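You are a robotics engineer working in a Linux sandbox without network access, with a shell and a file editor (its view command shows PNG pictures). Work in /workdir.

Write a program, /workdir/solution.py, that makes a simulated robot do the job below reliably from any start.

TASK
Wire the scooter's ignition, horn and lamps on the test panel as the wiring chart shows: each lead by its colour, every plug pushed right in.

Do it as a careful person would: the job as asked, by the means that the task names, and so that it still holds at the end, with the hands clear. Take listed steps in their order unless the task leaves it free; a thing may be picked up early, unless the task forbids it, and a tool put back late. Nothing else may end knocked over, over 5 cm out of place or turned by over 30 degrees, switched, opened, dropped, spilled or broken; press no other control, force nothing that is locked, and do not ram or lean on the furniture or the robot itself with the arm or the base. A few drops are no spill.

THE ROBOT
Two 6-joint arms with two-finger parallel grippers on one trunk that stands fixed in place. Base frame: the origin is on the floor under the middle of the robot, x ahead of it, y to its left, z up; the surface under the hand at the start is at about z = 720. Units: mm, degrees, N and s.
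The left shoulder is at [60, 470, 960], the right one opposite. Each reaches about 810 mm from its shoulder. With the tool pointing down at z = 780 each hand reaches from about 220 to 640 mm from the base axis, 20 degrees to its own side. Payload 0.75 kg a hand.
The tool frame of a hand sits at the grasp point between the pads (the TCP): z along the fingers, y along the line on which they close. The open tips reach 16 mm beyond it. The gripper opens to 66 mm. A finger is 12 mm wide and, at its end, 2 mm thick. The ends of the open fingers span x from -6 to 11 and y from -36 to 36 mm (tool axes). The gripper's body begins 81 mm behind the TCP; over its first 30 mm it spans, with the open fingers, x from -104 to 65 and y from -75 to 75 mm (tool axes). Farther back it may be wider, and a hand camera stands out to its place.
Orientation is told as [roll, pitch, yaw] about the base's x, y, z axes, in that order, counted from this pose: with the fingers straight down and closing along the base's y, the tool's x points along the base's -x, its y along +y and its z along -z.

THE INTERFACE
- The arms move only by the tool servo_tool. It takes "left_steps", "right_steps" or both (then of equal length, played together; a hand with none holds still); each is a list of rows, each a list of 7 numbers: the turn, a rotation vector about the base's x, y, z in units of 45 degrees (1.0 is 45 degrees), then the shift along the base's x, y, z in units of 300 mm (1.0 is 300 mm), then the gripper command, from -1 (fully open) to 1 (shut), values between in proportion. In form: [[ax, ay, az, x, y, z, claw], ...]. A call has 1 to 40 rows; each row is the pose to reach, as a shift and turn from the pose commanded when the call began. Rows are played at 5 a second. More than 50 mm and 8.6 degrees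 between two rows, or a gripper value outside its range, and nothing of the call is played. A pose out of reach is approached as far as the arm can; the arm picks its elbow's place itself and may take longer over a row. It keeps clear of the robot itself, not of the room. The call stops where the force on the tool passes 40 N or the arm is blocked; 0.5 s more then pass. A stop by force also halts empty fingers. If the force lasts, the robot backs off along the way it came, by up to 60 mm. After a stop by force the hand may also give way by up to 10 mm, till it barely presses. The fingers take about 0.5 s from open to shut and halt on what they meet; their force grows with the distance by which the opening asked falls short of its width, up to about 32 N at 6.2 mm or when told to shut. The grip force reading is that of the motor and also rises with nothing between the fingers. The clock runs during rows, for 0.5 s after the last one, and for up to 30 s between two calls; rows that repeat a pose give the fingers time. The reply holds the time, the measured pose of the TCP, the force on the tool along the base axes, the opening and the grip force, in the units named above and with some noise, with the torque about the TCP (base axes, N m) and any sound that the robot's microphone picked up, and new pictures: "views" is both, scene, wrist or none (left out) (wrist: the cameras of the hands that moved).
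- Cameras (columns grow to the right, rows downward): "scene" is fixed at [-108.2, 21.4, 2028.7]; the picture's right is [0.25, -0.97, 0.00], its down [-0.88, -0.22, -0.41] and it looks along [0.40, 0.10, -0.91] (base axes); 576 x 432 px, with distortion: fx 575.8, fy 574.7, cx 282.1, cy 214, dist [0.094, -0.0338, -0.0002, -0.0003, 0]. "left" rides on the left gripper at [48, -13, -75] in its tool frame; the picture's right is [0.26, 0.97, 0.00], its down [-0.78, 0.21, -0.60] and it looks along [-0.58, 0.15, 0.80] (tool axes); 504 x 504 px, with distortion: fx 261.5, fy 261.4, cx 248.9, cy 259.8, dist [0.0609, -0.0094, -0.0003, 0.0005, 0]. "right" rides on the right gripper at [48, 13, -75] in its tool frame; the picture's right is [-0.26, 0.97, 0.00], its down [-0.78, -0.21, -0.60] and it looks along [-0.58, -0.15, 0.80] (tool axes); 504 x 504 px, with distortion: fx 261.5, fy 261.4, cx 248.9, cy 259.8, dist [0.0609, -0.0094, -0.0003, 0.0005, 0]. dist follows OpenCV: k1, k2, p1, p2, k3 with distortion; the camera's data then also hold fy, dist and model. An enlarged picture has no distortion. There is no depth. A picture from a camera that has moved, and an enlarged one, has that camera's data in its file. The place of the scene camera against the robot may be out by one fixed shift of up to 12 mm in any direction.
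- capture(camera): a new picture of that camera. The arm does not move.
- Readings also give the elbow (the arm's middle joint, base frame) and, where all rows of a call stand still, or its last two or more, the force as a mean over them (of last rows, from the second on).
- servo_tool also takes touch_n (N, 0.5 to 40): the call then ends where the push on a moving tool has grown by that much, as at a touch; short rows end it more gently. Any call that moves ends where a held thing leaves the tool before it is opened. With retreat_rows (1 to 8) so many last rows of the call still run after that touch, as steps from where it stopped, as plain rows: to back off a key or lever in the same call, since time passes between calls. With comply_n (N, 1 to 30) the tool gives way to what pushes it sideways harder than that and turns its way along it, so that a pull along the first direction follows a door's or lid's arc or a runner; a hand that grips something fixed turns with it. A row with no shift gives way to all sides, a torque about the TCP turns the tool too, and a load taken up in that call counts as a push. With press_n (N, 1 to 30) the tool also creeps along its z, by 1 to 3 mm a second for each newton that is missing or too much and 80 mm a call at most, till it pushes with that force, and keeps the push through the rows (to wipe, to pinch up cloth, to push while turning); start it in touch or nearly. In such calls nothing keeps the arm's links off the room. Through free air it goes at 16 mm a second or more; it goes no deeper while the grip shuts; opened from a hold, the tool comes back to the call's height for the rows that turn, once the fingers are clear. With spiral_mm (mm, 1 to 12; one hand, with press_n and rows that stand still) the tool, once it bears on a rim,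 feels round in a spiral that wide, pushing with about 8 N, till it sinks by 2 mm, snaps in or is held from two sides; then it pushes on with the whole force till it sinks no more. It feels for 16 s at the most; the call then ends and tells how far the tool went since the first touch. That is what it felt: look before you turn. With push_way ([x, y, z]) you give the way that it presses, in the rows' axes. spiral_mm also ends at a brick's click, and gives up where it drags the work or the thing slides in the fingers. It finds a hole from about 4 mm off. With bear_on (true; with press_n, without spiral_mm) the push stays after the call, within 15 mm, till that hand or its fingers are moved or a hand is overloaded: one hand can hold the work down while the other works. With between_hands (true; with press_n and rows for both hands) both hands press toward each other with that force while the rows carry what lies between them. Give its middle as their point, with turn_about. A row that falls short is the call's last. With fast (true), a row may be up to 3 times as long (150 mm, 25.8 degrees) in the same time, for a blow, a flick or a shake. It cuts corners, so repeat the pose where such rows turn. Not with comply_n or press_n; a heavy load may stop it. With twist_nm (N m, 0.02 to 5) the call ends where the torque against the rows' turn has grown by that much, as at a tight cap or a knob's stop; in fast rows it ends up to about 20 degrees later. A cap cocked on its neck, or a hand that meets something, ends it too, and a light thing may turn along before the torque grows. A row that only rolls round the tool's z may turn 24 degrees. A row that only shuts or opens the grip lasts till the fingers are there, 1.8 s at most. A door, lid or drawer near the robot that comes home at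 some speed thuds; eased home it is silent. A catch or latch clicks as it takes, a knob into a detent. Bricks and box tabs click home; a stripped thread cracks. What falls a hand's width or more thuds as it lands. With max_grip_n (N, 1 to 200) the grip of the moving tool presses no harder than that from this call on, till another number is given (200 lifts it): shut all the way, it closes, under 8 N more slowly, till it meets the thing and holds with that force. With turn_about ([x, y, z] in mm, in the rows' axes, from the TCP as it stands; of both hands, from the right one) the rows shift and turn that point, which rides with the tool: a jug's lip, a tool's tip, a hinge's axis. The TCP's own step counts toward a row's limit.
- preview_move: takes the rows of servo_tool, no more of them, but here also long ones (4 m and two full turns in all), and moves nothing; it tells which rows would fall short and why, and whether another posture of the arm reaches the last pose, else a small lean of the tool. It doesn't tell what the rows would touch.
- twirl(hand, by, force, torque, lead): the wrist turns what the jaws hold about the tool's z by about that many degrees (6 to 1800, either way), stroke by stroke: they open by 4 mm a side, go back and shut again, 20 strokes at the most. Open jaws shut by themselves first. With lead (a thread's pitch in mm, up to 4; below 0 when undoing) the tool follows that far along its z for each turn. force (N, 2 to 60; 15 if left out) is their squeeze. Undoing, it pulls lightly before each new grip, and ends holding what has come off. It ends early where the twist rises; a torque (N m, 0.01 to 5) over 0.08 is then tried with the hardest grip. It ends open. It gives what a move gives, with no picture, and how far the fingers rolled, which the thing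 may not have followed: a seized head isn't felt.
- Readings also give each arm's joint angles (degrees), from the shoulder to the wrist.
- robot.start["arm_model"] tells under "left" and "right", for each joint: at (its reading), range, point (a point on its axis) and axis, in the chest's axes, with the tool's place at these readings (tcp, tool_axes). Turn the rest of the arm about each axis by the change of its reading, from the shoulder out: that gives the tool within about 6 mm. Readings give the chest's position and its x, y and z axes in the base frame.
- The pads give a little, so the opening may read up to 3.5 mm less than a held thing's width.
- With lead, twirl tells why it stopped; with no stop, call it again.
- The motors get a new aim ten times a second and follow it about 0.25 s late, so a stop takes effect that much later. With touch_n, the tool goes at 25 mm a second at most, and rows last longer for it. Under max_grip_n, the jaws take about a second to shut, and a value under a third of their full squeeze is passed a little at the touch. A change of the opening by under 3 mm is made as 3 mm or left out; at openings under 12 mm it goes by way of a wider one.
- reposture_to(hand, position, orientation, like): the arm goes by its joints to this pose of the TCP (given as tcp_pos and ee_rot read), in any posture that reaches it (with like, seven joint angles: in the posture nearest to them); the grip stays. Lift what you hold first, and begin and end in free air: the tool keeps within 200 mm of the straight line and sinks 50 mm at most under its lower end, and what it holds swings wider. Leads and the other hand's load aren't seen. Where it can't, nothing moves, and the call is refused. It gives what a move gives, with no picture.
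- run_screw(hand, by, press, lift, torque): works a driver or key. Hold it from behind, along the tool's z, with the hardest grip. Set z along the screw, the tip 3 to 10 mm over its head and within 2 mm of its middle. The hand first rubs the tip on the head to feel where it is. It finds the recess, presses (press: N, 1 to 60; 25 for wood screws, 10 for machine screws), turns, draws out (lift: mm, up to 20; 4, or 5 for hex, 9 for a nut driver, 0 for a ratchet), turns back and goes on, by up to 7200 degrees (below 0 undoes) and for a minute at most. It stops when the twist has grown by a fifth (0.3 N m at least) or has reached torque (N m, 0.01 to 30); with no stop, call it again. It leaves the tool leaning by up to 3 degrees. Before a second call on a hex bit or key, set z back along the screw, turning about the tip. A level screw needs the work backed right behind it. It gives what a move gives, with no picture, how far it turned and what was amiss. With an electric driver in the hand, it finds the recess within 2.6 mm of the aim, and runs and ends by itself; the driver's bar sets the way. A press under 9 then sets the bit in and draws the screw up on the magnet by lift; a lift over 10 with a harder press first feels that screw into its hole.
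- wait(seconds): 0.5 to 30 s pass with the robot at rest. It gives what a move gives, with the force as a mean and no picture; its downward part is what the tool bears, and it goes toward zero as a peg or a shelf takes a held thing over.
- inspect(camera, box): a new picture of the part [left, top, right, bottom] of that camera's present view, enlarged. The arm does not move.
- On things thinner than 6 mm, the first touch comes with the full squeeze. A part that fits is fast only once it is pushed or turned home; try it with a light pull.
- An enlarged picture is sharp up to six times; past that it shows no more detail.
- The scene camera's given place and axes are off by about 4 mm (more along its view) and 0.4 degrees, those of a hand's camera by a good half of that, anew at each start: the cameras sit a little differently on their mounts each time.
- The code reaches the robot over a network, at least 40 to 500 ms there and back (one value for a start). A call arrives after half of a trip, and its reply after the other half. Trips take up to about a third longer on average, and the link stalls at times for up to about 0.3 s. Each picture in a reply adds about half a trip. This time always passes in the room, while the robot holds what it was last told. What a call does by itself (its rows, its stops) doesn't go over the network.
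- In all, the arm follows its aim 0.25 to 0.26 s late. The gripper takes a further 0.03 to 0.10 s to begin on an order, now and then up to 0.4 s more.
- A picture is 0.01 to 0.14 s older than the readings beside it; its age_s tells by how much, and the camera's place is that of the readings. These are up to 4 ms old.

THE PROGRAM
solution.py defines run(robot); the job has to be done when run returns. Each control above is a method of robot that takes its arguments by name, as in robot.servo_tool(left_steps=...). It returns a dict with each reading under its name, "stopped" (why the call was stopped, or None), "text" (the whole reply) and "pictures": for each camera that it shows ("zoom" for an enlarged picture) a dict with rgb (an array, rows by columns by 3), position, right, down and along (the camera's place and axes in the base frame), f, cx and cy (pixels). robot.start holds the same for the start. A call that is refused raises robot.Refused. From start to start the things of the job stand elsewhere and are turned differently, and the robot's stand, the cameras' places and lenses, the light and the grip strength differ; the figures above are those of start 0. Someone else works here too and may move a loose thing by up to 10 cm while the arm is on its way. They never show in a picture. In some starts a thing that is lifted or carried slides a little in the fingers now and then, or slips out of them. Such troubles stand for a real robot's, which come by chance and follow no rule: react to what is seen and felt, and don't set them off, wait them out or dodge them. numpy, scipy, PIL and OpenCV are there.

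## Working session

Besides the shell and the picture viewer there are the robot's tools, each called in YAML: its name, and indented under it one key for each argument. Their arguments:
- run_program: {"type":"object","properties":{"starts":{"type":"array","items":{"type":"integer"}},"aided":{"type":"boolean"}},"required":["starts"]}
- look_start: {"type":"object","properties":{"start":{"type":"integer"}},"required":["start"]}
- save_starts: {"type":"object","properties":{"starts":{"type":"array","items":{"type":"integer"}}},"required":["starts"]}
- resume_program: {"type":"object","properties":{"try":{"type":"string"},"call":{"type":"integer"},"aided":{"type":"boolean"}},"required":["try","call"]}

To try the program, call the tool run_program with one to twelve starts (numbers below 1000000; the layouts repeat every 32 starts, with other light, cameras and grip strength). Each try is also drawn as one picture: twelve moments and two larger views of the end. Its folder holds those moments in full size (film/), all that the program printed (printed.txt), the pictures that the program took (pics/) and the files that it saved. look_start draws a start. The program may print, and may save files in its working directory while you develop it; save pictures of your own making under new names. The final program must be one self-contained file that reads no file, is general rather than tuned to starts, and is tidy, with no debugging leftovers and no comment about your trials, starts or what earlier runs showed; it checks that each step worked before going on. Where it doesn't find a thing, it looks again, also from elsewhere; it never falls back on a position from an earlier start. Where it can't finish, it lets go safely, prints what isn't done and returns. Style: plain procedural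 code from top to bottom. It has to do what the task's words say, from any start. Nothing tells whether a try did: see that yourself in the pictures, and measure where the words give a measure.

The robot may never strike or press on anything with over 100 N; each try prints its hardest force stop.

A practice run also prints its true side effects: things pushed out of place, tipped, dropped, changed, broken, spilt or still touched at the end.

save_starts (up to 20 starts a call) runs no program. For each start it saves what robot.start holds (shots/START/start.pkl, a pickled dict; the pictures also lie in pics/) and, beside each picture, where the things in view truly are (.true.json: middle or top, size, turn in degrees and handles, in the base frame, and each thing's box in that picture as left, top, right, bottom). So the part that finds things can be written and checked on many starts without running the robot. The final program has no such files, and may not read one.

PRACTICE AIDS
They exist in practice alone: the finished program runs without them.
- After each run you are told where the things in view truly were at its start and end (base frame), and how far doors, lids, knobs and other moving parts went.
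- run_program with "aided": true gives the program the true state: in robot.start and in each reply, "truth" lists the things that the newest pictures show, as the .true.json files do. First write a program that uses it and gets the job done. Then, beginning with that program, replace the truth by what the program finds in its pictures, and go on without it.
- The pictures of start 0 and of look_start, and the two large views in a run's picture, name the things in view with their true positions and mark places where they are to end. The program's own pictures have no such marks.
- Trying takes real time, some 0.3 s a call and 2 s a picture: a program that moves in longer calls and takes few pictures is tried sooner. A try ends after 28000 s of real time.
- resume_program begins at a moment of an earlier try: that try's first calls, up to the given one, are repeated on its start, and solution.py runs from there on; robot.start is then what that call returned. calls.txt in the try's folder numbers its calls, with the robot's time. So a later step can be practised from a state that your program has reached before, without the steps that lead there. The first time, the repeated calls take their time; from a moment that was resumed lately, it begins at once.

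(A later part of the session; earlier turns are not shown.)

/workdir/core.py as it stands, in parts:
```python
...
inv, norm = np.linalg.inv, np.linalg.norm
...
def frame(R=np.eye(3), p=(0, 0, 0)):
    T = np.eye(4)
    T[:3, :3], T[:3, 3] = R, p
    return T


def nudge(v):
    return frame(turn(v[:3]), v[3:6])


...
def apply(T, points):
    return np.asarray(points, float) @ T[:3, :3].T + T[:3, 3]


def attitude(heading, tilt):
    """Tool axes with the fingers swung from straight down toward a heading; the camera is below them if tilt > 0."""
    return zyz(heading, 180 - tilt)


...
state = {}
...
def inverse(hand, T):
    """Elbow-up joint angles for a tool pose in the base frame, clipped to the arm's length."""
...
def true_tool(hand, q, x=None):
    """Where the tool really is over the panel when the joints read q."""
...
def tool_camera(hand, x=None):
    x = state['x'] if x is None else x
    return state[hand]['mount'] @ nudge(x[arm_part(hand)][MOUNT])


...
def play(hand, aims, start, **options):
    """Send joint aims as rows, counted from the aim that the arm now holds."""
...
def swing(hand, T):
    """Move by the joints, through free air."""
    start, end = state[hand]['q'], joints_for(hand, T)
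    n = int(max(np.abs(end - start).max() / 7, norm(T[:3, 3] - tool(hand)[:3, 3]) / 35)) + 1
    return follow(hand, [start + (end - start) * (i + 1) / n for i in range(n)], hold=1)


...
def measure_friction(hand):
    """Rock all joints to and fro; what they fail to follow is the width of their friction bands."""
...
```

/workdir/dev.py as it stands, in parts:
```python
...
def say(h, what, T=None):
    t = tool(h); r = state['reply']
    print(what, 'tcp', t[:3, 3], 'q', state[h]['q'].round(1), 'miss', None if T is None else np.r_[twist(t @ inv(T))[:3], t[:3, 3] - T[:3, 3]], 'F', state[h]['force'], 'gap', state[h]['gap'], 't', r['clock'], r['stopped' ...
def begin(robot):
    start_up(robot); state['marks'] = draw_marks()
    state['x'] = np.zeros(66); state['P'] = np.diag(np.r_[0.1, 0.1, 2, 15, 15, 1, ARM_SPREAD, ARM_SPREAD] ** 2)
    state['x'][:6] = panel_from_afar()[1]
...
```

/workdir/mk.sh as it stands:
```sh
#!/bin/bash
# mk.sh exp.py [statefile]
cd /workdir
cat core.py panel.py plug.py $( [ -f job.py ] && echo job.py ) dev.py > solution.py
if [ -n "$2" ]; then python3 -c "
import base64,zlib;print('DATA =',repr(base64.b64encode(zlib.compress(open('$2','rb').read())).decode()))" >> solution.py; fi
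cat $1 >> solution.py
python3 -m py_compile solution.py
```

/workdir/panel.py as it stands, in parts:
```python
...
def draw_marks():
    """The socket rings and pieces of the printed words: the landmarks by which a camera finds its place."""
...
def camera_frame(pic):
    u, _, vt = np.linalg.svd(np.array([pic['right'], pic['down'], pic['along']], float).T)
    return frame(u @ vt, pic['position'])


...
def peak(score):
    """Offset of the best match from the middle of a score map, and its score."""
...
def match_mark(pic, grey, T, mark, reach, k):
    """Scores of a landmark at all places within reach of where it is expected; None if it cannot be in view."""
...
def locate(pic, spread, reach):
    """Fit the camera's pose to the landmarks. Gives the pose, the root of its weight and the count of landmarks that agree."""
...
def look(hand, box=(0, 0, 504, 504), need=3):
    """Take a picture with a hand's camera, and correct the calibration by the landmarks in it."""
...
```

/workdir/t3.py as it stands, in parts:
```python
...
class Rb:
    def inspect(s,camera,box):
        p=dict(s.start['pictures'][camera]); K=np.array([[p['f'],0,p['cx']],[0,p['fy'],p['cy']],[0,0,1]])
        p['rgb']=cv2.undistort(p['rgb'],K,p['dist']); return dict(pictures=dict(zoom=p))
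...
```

View /workdir/tmp/a.png

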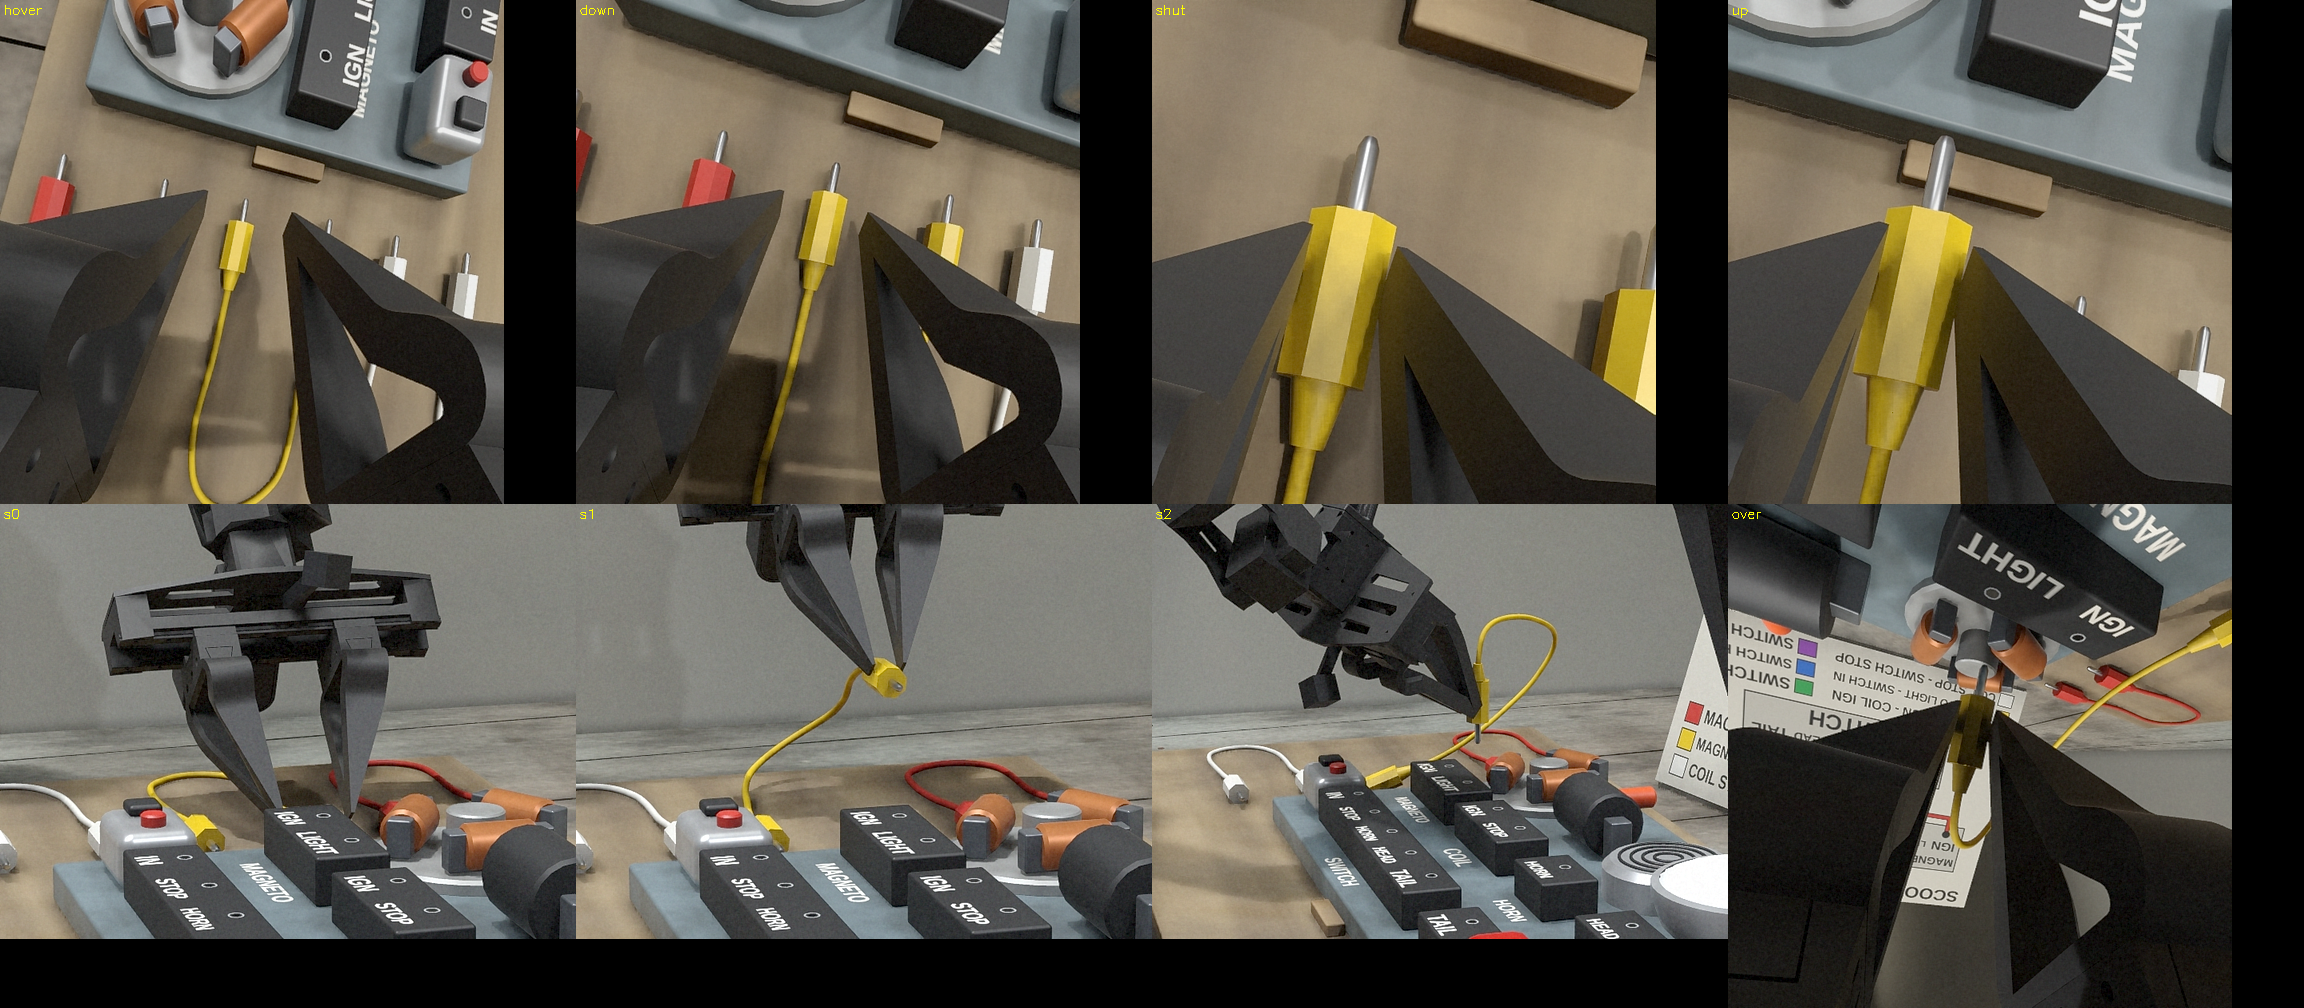

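```bash
cd /workdir; cat > lib.py <<'EOF'
import os
for f in ('core.py','panel.py','plug.py','job.py','dev.py'):
    if os.path.exists('/workdir/'+f): exec(open('/workdir/'+f).read())
def load(run,n):
    d=pickle.load(open(f'/workdir/runs/{run}/{n}.pkl','rb')); state.update(d.get('state',{})); 
    if 'marks' not in state: state['marks']=draw_marks()
    return d['pic']
def bright(rgb,g=0.7): return (255*(rgb[:,:,::-1]/255.)**g).astype(np.uint8).copy()
EOF
python3 - <<'EOF'
exec(open('/workdir/lib.py').read())
pic=load('008_start7','over')
grey=pic['rgb'].astype(np.float32).mean(2)
for r,k in ((20,2),(7,3)):
  for m in state['marks']:
    s=match_mark(pic,grey,pic['T'],m,r,k)
    if s is not None:
        o,b=peak(s); print(r,m['centre'],o/k,round(b,2))
print(locate(pic,np.diag([2,2,2,5,5,5.])**2,15))
EOF
cat > e6.py <<'EOF'
def run(robot):
    begin(robot); h = 'left'
    measure_friction(h); print('band', state[h]['band'])
    swing('right', inv(nudge(state['x'][:6])) @ frame(attitude(0, 0), (330, -380, 950)))
    for p, R in (((-10, 90, 190), attitude(0, 0)), ((-20, 40, 90), attitude(25, 25)), ((-10, 20, 60), attitude(25, 50))):
        T = frame(R, p); swing(h, T); pic = look(h); print('marks', pic['marks']); say(h, 'seen', T)
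    qc = state[h]['q'].copy(); log = []
    def step(d, n=1, picture=True):
        nonlocal qc
        play(h, [qc + d * (i + 1) / n for i in range(n)], qc); qc = qc + d
        qr = state[h]['q'].copy(); t = state['reply']['clock']
        if picture:
            pic = state['robot'].inspect(camera=h, box=[100, 0, 400, 300])['pictures']['zoom']
            C = camera_frame(pic); qp = inverse(h, C @ inv(state[h]['mount']))
            pic['T'] = true_tool(h, qp) @ tool_camera(h)
            T, w, n = locate(pic, np.diag([.3, .3, .3, 2, 2, 2.]) ** 2, 6)
            Tr = true_tool(h, qr) @ tool_camera(h)
            tip = lambda T: apply(T, [0, -20, 105])
            print(t, 'read', qr - qc, 'cam', qp - qc, 'n', n, 'pnp-cam', tip(T) - tip(pic['T']), 'pnp-read', tip(T) - tip(Tr))
        else: print(t, 'read', qr - qc)
    sg = np.array([1, -1, -1, 1, 1, 1.])
    step(sg * 2, 2)
    for _ in range(14): step(-sg * 0.15)
    for _ in range(14): step(sg * 0.15)
    for s in (-1.6, 1.6, -1.6, 1.6, -1.4, 1.4, -1.4, 1.4): step(sg * s, picture=False)
EOF
./mk.sh e6.py
```

```text
20 [  1. 162.   0.] [-2.37 -2.92] 0.76
20 [  1. 122.   0.] [-2.43 -2.53] 0.83
20 [ 1. 62.  0.] [ 8.79 12.04] 0.54
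20 [ 1. 22.  0.] [0. 0.] 0.0
20 [-67. 115.   0.] [0. 0.] 0.0
20 [-13.   161.94   0.  ] [-2.25 -2.68] 0.87
20 [-13.   112.44   0.  ] [-2.44 -2.22] 0.9
20 [-13.   130.77   0.  ] [-2.37 -2.33] 0.88
20 [-13.    61.94   0.  ] [0. 0.] 0.0
20 [-13.    29.51   0.  ] [0. 0.] 0.0
20 [-28.   119.37 -20.  ] [-2.28 19.62] 0.31
20 [-28.   134.35 -20.  ] [-2.38 14.45] 0.55
20 [-28.   149.34 -20.  ] [-2.13 -2.32] 0.64
20 [-28.   164.32 -20.  ] [-2.3  -2.59] 0.88
7 [  1. 162.   0.] [-2.37 -2.91] 0.84
7 [  1. 122.   0.] [-2.43 -2.53] 0.88
7 [ 1. 62.  0.] [ 6.59 -4.17] 0.41
7 [-13.   161.94   0.  ] [-2.27 -2.69] 0.94
7 [-13.   112.44   0.  ] [-2.43 -2.23] 0.95
7 [-13.   130.77   0.  ] [-2.37 -2.32] 0.93
7 [-28.   134.35 -20.  ] [-0.49  5.89] 0.26
7 [-28.   149.34 -20.  ] [-2.18 -2.33] 0.66
7 [-28.   164.32 -20.  ] [-2.29 -2.6 ] 0.94
(array([[ -0.41,  -0.02,   0.91, -84.51],
       [  0.89,   0.19,   0.41,  90.15],
       [ -0.19,   0.98,  -0.06,  64.53],
       [  0.  ,   0.  ,   0.  ,   1.  ]]), (array([[ 50.8 ,  28.22,   0.4 ,  10.89, -20.49, -17.53],
       [ 18.83, -34.26, -26.67, -20.43, -11.45,  -0.51],
       [ -2.01,   5.82,  -9.  ,  -0.87,   1.77,   0.72],
       [  0.11,  -0.42,  -0.67,   2.79,  -2.14,   3.88],
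       [  0.76,   0.16,   0.26,  -0.5 ,   1.01,   0.96],
       [  0.18,  -0.34,  -0.23,   0.71,   0.58,  -0.27]]), array([-0.  , -0.  ,  0.  ,  0.01,  0.  , -0.18])), 6)
```

run_program:
  starts: [7]

```text
start 7: the program crashed; ended at 18 s after 13 calls; force stops 0; side effects: none; picture: runs/009_start7/film.png
truly, at the start (base frame, mm): red lead middle [520.0, 468.0, 735.0]; red plug middle [496.0, 385.0, 739.0], turned 0.0 degrees; red plug middle [544.0, 385.0, 739.0], turned 0.0 degrees; yellow lead middle [430.0, 468.0, 735.0]; yellow plug middle [406.0, 385.0, 739.0], turned 0.0 degrees; yellow plug middle [454.0, 385.0, 739.0], turned 0.0 degrees; white lead middle [339.0, 468.0, 735.0]; white plug middle [316.0, 385.0, 739.0], turned 0.0 degrees; white plug middle [364.0, 385.0, 739.0], turned 0.0 degrees; green lead middle [519.0, -200.0, 735.0]; green plug middle [494.0, -116.0, 739.0], turned 0.0 degrees; green plug middle [542.0, -116.0, 739.0], turned 0.0 degrees; blue lead middle [429.0, -200.0, 735.0]; blue plug middle [404.0, -116.0, 739.0], turned 0.0 degrees; blue plug middle [452.0, -116.0, 739.0], turned 0.0 degrees; purple lead middle [338.0, -200.0, 735.0]
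truly, at the end (base frame, mm): red lead middle [520.0, 468.0, 735.0]; red plug middle [496.0, 385.0, 739.0], turned 0.0 degrees; red plug middle [544.0, 385.0, 739.0], turned 0.0 degrees; yellow lead middle [430.0, 468.0, 735.0]; yellow plug middle [406.0, 385.0, 739.0], turned 0.0 degrees; yellow plug middle [454.0, 385.0, 739.0], turned 0.0 degrees; white lead middle [339.0, 468.0, 735.0]; white plug middle [316.0, 385.0, 739.0], turned 0.0 degrees; white plug middle [364.0, 385.0, 739.0], turned 0.0 degrees; green lead middle [519.0, -200.0, 735.0]; green plug middle [494.0, -116.0, 739.0], turned 0.0 degrees; green plug middle [542.0, -116.0, 739.0], turned 0.0 degrees; blue lead middle [429.0, -200.0, 735.0]; blue plug middle [404.0, -116.0, 739.0], turned 0.0 degrees; blue plug middle [452.0, -116.0, 739.0], turned 0.0 degrees; purple lead middle [338.0, -200.0, 735.0]
band [0.19 0.58 0.34 0.14 0.13 0.03]
marks 25
seen tcp [-13.28  86.59 179.53] q [-34.9  18.1  86.5   0.1  75.6 -34.9] miss [ -0.8    0.93   2.56  -3.28  -3.41 -10.47] F [-3.7  2.2 -1.1] gap 65.9 t 10.3 
marks 20
seen tcp [-18.67  44.25  91.99] q [-50.8  25.1  98.2  32.4  54.1 -91.5] miss [ 0.47 -0.24  0.32  1.33  4.25  1.99] F [-0.1 -0.5  1.8] gap 65.9 t 13.7 
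marks 13
seen tcp [-9.53 17.67 62.87] q [ -60.5   36.4   97.4   63.6   59.6 -122.8] miss [-0.29 -0.2  -0.56  0.47 -2.33  2.87] F [-1.1  3.5  2.1] gap 65.9 t 16.1 
Traceback (most recent call last):
  File "solution.py", line 561, in run
    step(sg * 2, 2)
    ~~~~^^^^^^^^^^^
  File "solution.py", line 558, in step
    print(t, 'read', qr - qc, 'cam', qp - qc, 'n', n, 'pnp-cam', tip(T) - tip(pic['T']), 'pnp-read', tip(T) - tip(Tr))
                                                                 ~~~^^^
  File "solution.py", line 557, in <lambda>
    tip = lambda T: apply(T, [0, -20, 105])
                    ~~~~~^^^^^^^^^^^^^^^^^^
  File "solution.py", line 43, in apply
    return np.asarray(points, float) @ T[:3, :3].T + T[:3, 3]
                                       ~^^^^^^^^
TypeError: 'NoneType' object is not subscriptable
```

```bash
cd /workdir; cat runs/009_start7/printed.txt | cut -c1-220
```

```text
band [0.19 0.58 0.34 0.14 0.13 0.03]
marks 25
seen tcp [-13.28  86.59 179.53] q [-34.9  18.1  86.5   0.1  75.6 -34.9] miss [ -0.8    0.93   2.56  -3.28  -3.41 -10.47] F [-3.7  2.2 -1.1] gap 65.9 t 10.3 
marks 20
seen tcp [-18.67  44.25  91.99] q [-50.8  25.1  98.2  32.4  54.1 -91.5] miss [ 0.47 -0.24  0.32  1.33  4.25  1.99] F [-0.1 -0.5  1.8] gap 65.9 t 13.7 
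marks 13
seen tcp [-9.53 17.67 62.87] q [ -60.5   36.4   97.4   63.6   59.6 -122.8] miss [-0.29 -0.2  -0.56  0.47 -2.33  2.87] F [-1.1  3.5  2.1] gap 65.9 t 16.1 
Traceback (most recent call last):
  File "solution.py", line 561, in run
    step(sg * 2, 2)
    ~~~~^^^^^^^^^^^
  File "solution.py", line 558, in step
    print(t, 'read', qr - qc, 'cam', qp - qc, 'n', n, 'pnp-cam', tip(T) - tip(pic['T']), 'pnp-read', tip(T) - tip(Tr))
                                                                 ~~~^^^
  File "solution.py", line 557, in <lambda>
    tip = lambda T: apply(T, [0, -20, 105])
                    ~~~~~^^^^^^^^^^^^^^^^^^
  File "solution.py", line 43, in apply
    return np.asarray(points, float) @ T[:3, :3].T + T[:3, 3]
                                       ~^^^^^^^^
TypeError: 'NoneType' object is not subscriptable
```

```bash
cd /workdir; ls -la; wc -l *.py; cat core.py
```

```text
total 172
drwxr-xr-x  8 agent agent  4096 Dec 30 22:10 .
drwxr-xr-x 22 root  root   4096 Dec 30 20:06 ..
drwxr-xr-x  2 agent agent  4096 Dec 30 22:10 __pycache__
-rw-r--r--  1 agent agent  4516 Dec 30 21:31 base.py
-rw-r--r--  1 agent agent  9511 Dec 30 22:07 core.py
-rw-r--r--  1 agent agent  1808 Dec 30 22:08 dev.py
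-rw-r--r--  1 agent agent   643 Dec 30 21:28 e1.py
-rw-r--r--  1 agent agent   739 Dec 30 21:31 e2.py
-rw-r--r--  1 agent agent  1557 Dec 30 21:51 e3.py
-rw-r--r--  1 agent agent  1832 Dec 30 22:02 e4.py
-rw-r--r--  1 agent agent  1914 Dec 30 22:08 e5.py
-rw-r--r--  1 agent agent  1473 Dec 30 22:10 e6.py
-rw-r--r--  1 agent agent  3558 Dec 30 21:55 font.py
-rw-r--r--  1 agent agent   416 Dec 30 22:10 lib.py
-rwxr-xr-x  1 agent agent   351 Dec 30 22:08 mk.sh
-rw-r--r--  1 agent agent  1160 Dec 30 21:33 ortho.py
-rw-r--r--  1 agent agent 11440 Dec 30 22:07 panel.py
drwxr-xr-x  2 agent agent  4096 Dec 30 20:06 pics
-rw-r--r--  1 agent agent  2619 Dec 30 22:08 plug.py
-rw-r--r--  1 agent agent  2030 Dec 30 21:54 ref.py
drwxr-xr-x  9 agent agent  4096 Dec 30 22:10 runs
drwxr-xr-x 34 agent agent  4096 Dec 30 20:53 shots
-rw-r--r--  1 agent agent   707 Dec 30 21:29 show.py
-rw-r--r--  1 agent agent 26851 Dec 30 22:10 solution.py
drwxr-xr-x  3 agent agent  4096 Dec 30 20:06 start0
-rw-r--r--  1 agent agent  1149 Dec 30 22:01 t1.py
-rw-r--r--  1 agent agent  1418 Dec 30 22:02 t2.py
-rw-r--r--  1 agent agent   801 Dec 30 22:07 t3.py
-rw-r--r--  1 agent agent  1243 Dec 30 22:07 t4.py
drwxr-xr-x  2 agent agent  4096 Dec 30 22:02 tmp
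-rw-r--r--  1 agent agent  7347 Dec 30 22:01 vis.py
   84 base.py
  250 core.py
   28 dev.py
   11 e1.py
   16 e2.py
   22 e3.py
   38 e4.py
   28 e5.py
   25 e6.py
   50 font.py
    8 lib.py
   22 ortho.py
  211 panel.py
   50 plug.py
   43 ref.py
   14 show.py
  564 solution.py
   24 t1.py
   24 t2.py
   14 t3.py
   20 t4.py
  114 vis.py
 1660 total
import cv2
import numpy as np
from scipy.spatial.transform import Rotation

# ---------------------------------------------------------------- geometry

inv, norm = np.linalg.inv, np.linalg.norm
UP = np.array([0.0, 0.0, 1.0])


def unit(v):
    return np.asarray(v, float) / max(norm(v), 1e-9)


def wrap(angle):
    return (angle + 180) % 360 - 180


def turn(vector):
    """Rotation matrix of a rotation vector in degrees."""
    return cv2.Rodrigues(np.radians(np.array(vector, float)))[0]


def zyz(a, b, c=0.0):
    return turn([0, 0, a]) @ turn([0, b, 0]) @ turn([0, 0, c])


def frame(R=np.eye(3), p=(0, 0, 0)):
    T = np.eye(4)
    T[:3, :3], T[:3, 3] = R, p
    return T


def nudge(v):
    return frame(turn(v[:3]), v[3:6])


def twist(T):
    return np.r_[Rotation.from_matrix(T[:3, :3]).as_rotvec(degrees=True), T[:3, 3]]


def apply(T, points):
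    return np.asarray(points, float) @ T[:3, :3].T + T[:3, 3]


def attitude(heading, tilt):
    """Tool axes with the fingers swung from straight down toward a heading; the camera is below them if tilt > 0."""
    return zyz(heading, 180 - tilt)


# ---------------------------------------------------------------- arm model

SIDE = {'left': -1, 'right': 1}
UPPER_ARM, FOREARM, HAND, CRANK = 305.94, 300.0, 200.0, 11.31
LIMITS = np.array([[-170, -100, 12, -165, 12, -168], [170, 67, 170, 165, 120, 168]], float)
state = {}


def forward(hand, q):
    forearm = zyz(q[0], q[1] + q[2])
    R = forearm @ zyz(*q[3:])
    wrist = state[hand]['shoulder'] + UPPER_ARM * zyz(q[0], q[1] + CRANK)[:, 2] + FOREARM * forearm[:, 2]
    return frame(R, wrist + HAND * R[:, 2])


def inverse(hand, T):
    """Elbow-up joint angles for a tool pose in the base frame, clipped to the arm's length."""
    w = T[:3, 3] - HAND * T[:3, 2] - state[hand]['shoulder']
    d = np.clip(norm(w), 20, UPPER_ARM + FOREARM - 0.01)
    lean = np.degrees(np.arctan2(np.hypot(w[0], w[1]), w[2]))
    upper = lean - np.degrees(np.arccos((UPPER_ARM ** 2 + d * d - FOREARM ** 2) / (2 * UPPER_ARM * d)))
    fore = lean + np.degrees(np.arccos((FOREARM ** 2 + d * d - UPPER_ARM ** 2) / (2 * FOREARM * d)))
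    waist = np.degrees(np.arctan2(w[1], w[0]))
    W = zyz(waist, fore).T @ T[:3, :3]
    wrist = np.degrees([np.arctan2(W[1, 2], W[0, 2]), np.arccos(np.clip(W[2, 2], -1, 1)), np.arctan2(W[2, 1], -W[2, 0])])
    return np.r_[waist, upper - CRANK, fore - upper + CRANK, wrist]


def gravity_load(q):
    """Rough torque of the arm's own weight on each joint, in N m."""
    upper, fore = zyz(q[0], q[1] + CRANK), zyz(q[0], q[1] + q[2])
    tool = fore @ zyz(*q[3:])
    wrist = 0.95 * (90 * tool[:, 2] - 8 * tool[:, 0])
    elbow = wrist + 1.36 * FOREARM * fore[:, 2]
    shoulder = elbow + 2.24 * UPPER_ARM * upper[:, 2]
    axes = [UP, upper[:, 1], upper[:, 1], fore[:, 2], fore @ zyz(q[3], 0)[:, 1], tool[:, 2]]
    return np.array([m[0] * a[1] - m[1] * a[0] for m, a in zip([shoulder, shoulder, elbow, wrist, wrist, wrist], axes)]) * 9.81e-3


# The calibration vector holds the panel's pose, then for each arm: joint offsets, joint sag per N m,
# the error of the arm's foot, that of the camera's mount, and a remainder that only holds near the last look.
ARM_SPREAD = np.r_[[2.0] * 6, 0.001, 0.15, 0.2, 0.6, 0.6, 0.3, [0.15] * 3, [1.0] * 3, [0.3] * 3, [2.0] * 3, [0.15] * 3, [0.7] * 3]
OFFSET, SAG, FOOT, MOUNT, REST = (slice(6 * i, 6 * i + 6) for i in range(5))


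def arm_part(hand):
    return slice(6, 36) if hand == 'left' else slice(36, 66)


def nearness(hand, q):
    return np.exp(-np.abs(q - state[hand]['seen_at']).max() / 25)


def true_tool(hand, q, x=None):
    """Where the tool really is over the panel when the joints read q."""
    x = state['x'] if x is None else x
    arm = x[arm_part(hand)]
    foot = frame(p=state[hand]['shoulder'])
    T = foot @ nudge(arm[FOOT]) @ inv(foot) @ forward(hand, q + arm[OFFSET] + arm[SAG] * gravity_load(q))
    return inv(nudge(x[:6])) @ T @ nudge(arm[REST] * nearness(hand, q))


def tool_camera(hand, x=None):
    x = state['x'] if x is None else x
    return state[hand]['mount'] @ nudge(x[arm_part(hand)][MOUNT])


def joints_for(hand, T):
    """The joint readings at which the tool really is at T."""
    aim = nudge(state['x'][:6]) @ T
    for _ in range(3):
        q = inverse(hand, aim)
        aim = forward(hand, q) @ inv(true_tool(hand, q)) @ T
    return inverse(hand, aim)


def tool(hand):
    return true_tool(hand, state[hand]['q'])


def jacobian(function, x, steps):
    base = function(x)
    return np.stack([(function(x + np.eye(len(x))[i] * s) - base) / s if s else 0 * base for i, s in enumerate(steps)], 1)


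def calibrate(hand, residual):
    """Kalman update of the calibration; residual(x) is in units of its own noise."""
    x0, P = state['x'], state['P']
    steps = np.zeros(len(x0))
    steps[:6] = steps[arm_part(hand)] = 0.01
    x = x0
    for _ in range(3):
        A = jacobian(residual, x, steps)
        gain = P @ A.T @ inv(A @ P @ A.T + np.eye(len(A)))
        x, before = x0 - gain @ (residual(x) - A @ (x - x0)), x
        if np.abs(x - before).max() < 0.5:
            break
    keep = np.eye(len(x)) - gain @ A
    state['x'], state['P'] = x, keep @ P @ keep.T + gain @ gain.T


# ---------------------------------------------------------------- motion

def take_readings(reply):
    state['reply'] = reply
    for hand in SIDE:
        R = Rotation.from_euler('xyz', reply[hand + '_ee_rot'], degrees=True).as_matrix() @ attitude(0, 0)
        arm = state[hand]
        arm['q'] = inverse(hand, frame(R, reply[hand + '_tcp_pos']))
        arm['gap'] = reply[hand + '_finger_gap']
        arm['force'] = np.array(reply[hand + '_ft_force'], float)


def play(hand, aims, start, **options):
    """Send joint aims as rows, counted from the aim that the arm now holds."""
    claw = float(np.clip(1 - state[hand]['opening'] / 33, -1, 1))
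    poses = [forward(hand, start)]
    for a, b in zip([start] + aims, aims):
        step = twist(inv(poses[-1]) @ forward(hand, b))
        n = int(max(norm(step[:3]) / 7.5, norm(step[3:]) / 42)) + 1
        poses += [forward(hand, a + (b - a) * (i + 1) / n) for i in range(n)]
    for first in range(0, len(poses) - 1, 40):
        origin = poses[first]
        rows = [[*map(float, twist(T @ inv(origin))[:3] / 45), *map(float, (T[:3, 3] - origin[:3, 3]) / 300), claw]
                for T in poses[first + 1:first + 41]]
        take_readings(state['robot'].servo_tool(**{hand + '_steps': rows}, **options))
        if state['reply']['stopped']:
            return False
    return True


def follow(hand, path, hold=0, **options):
    """Run through joint readings, leading each joint by the width of its friction band."""
    arm = state[hand]
    start, slack = arm['q'], arm['slack']
    aims, lead, before = [], slack, start
    for q in path:
        lead = np.where(np.abs(q - before) > 0.025, arm['band'] * np.sign(q - before), lead)
        aims.append(q + lead)
        before = q
    done = play(hand, aims + aims[-1:] * hold, start + slack, **options)
    moved = arm['q'] - start
    left_over = aims[-1] - arm['q']
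    arm['slack'] = np.where(np.abs(moved) > 1.0, lead, np.clip(left_over, -arm['band'], arm['band']))
    return done


def settle(hand, T, tolerance=0.5, tries=4):
    """Correct by the readings until the tool is at T."""
    for _ in range(tries):
        miss = twist(inv(T) @ tool(hand))
        if norm(miss[3:]) < tolerance and norm(miss[:3]) < 0.7 + tolerance / 3:
            return True
        follow(hand, [joints_for(hand, T)], hold=1)
    return False


def glide(hand, T, step=20, **options):
    """Straight move of the tool."""
    start = tool(hand)
    change = twist(T @ inv(start))[:3]
    n = int(max(norm(T[:3, 3] - start[:3, 3]) / step, norm(change) / 6)) + 1
    poses = [frame(turn(change * s) @ start[:3, :3], start[:3, 3] + (T[:3, 3] - start[:3, 3]) * s) for s in np.arange(1, n + 1) / n]
    return follow(hand, [joints_for(hand, pose) for pose in poses], **options)


def swing(hand, T):
    """Move by the joints, through free air."""
    start, end = state[hand]['q'], joints_for(hand, T)
    n = int(max(np.abs(end - start).max() / 7, norm(T[:3, 3] - tool(hand)[:3, 3]) / 35)) + 1
    return follow(hand, [start + (end - start) * (i + 1) / n for i in range(n)], hold=1)


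def set_opening(hand, opening, rows=2, **options):
    state[hand]['opening'] = opening
    q = state[hand]['q']
    play(hand, [q] * rows, q, **options)


def measure_friction(hand):
    """Rock all joints to and fro; what they fail to follow is the width of their friction bands."""
    arm = state[hand]
    way = np.array([1, -1, 1, 1, -1, 1.0])
    lost = []
    for size in (3.5, -4.0, 4.0):
        q = arm['q']
        play(hand, [q + way * size * s for s in (0.33, 0.67, 1, 1)], q)
        lost.append(4.0 - np.abs(arm['q'] - q))
    arm['band'] = np.clip(np.mean(lost[1:], 0) / 2, 0.03, 1.8)
    arm['slack'] = way * arm['band']


def start_up(robot):
    state['robot'] = robot
    for hand in SIDE:
        shoulder = np.array(robot.start['arm_model'][hand]['point'][1]) + np.round(robot.start['chest position'])
        state[hand] = dict(shoulder=shoulder, opening=66.0, slack=np.zeros(6), band=np.zeros(6), seen_at=np.zeros(6))
        right, along = unit([-0.256 * SIDE[hand], 0.9667, 0]), unit([-0.5768, -0.1528 * SIDE[hand], 0.8025])
        state[hand]['mount'] = frame(np.c_[right, np.cross(along, right), along], [47.7, 12.65 * SIDE[hand], -75.25])
    take_readings(robot.start)
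```

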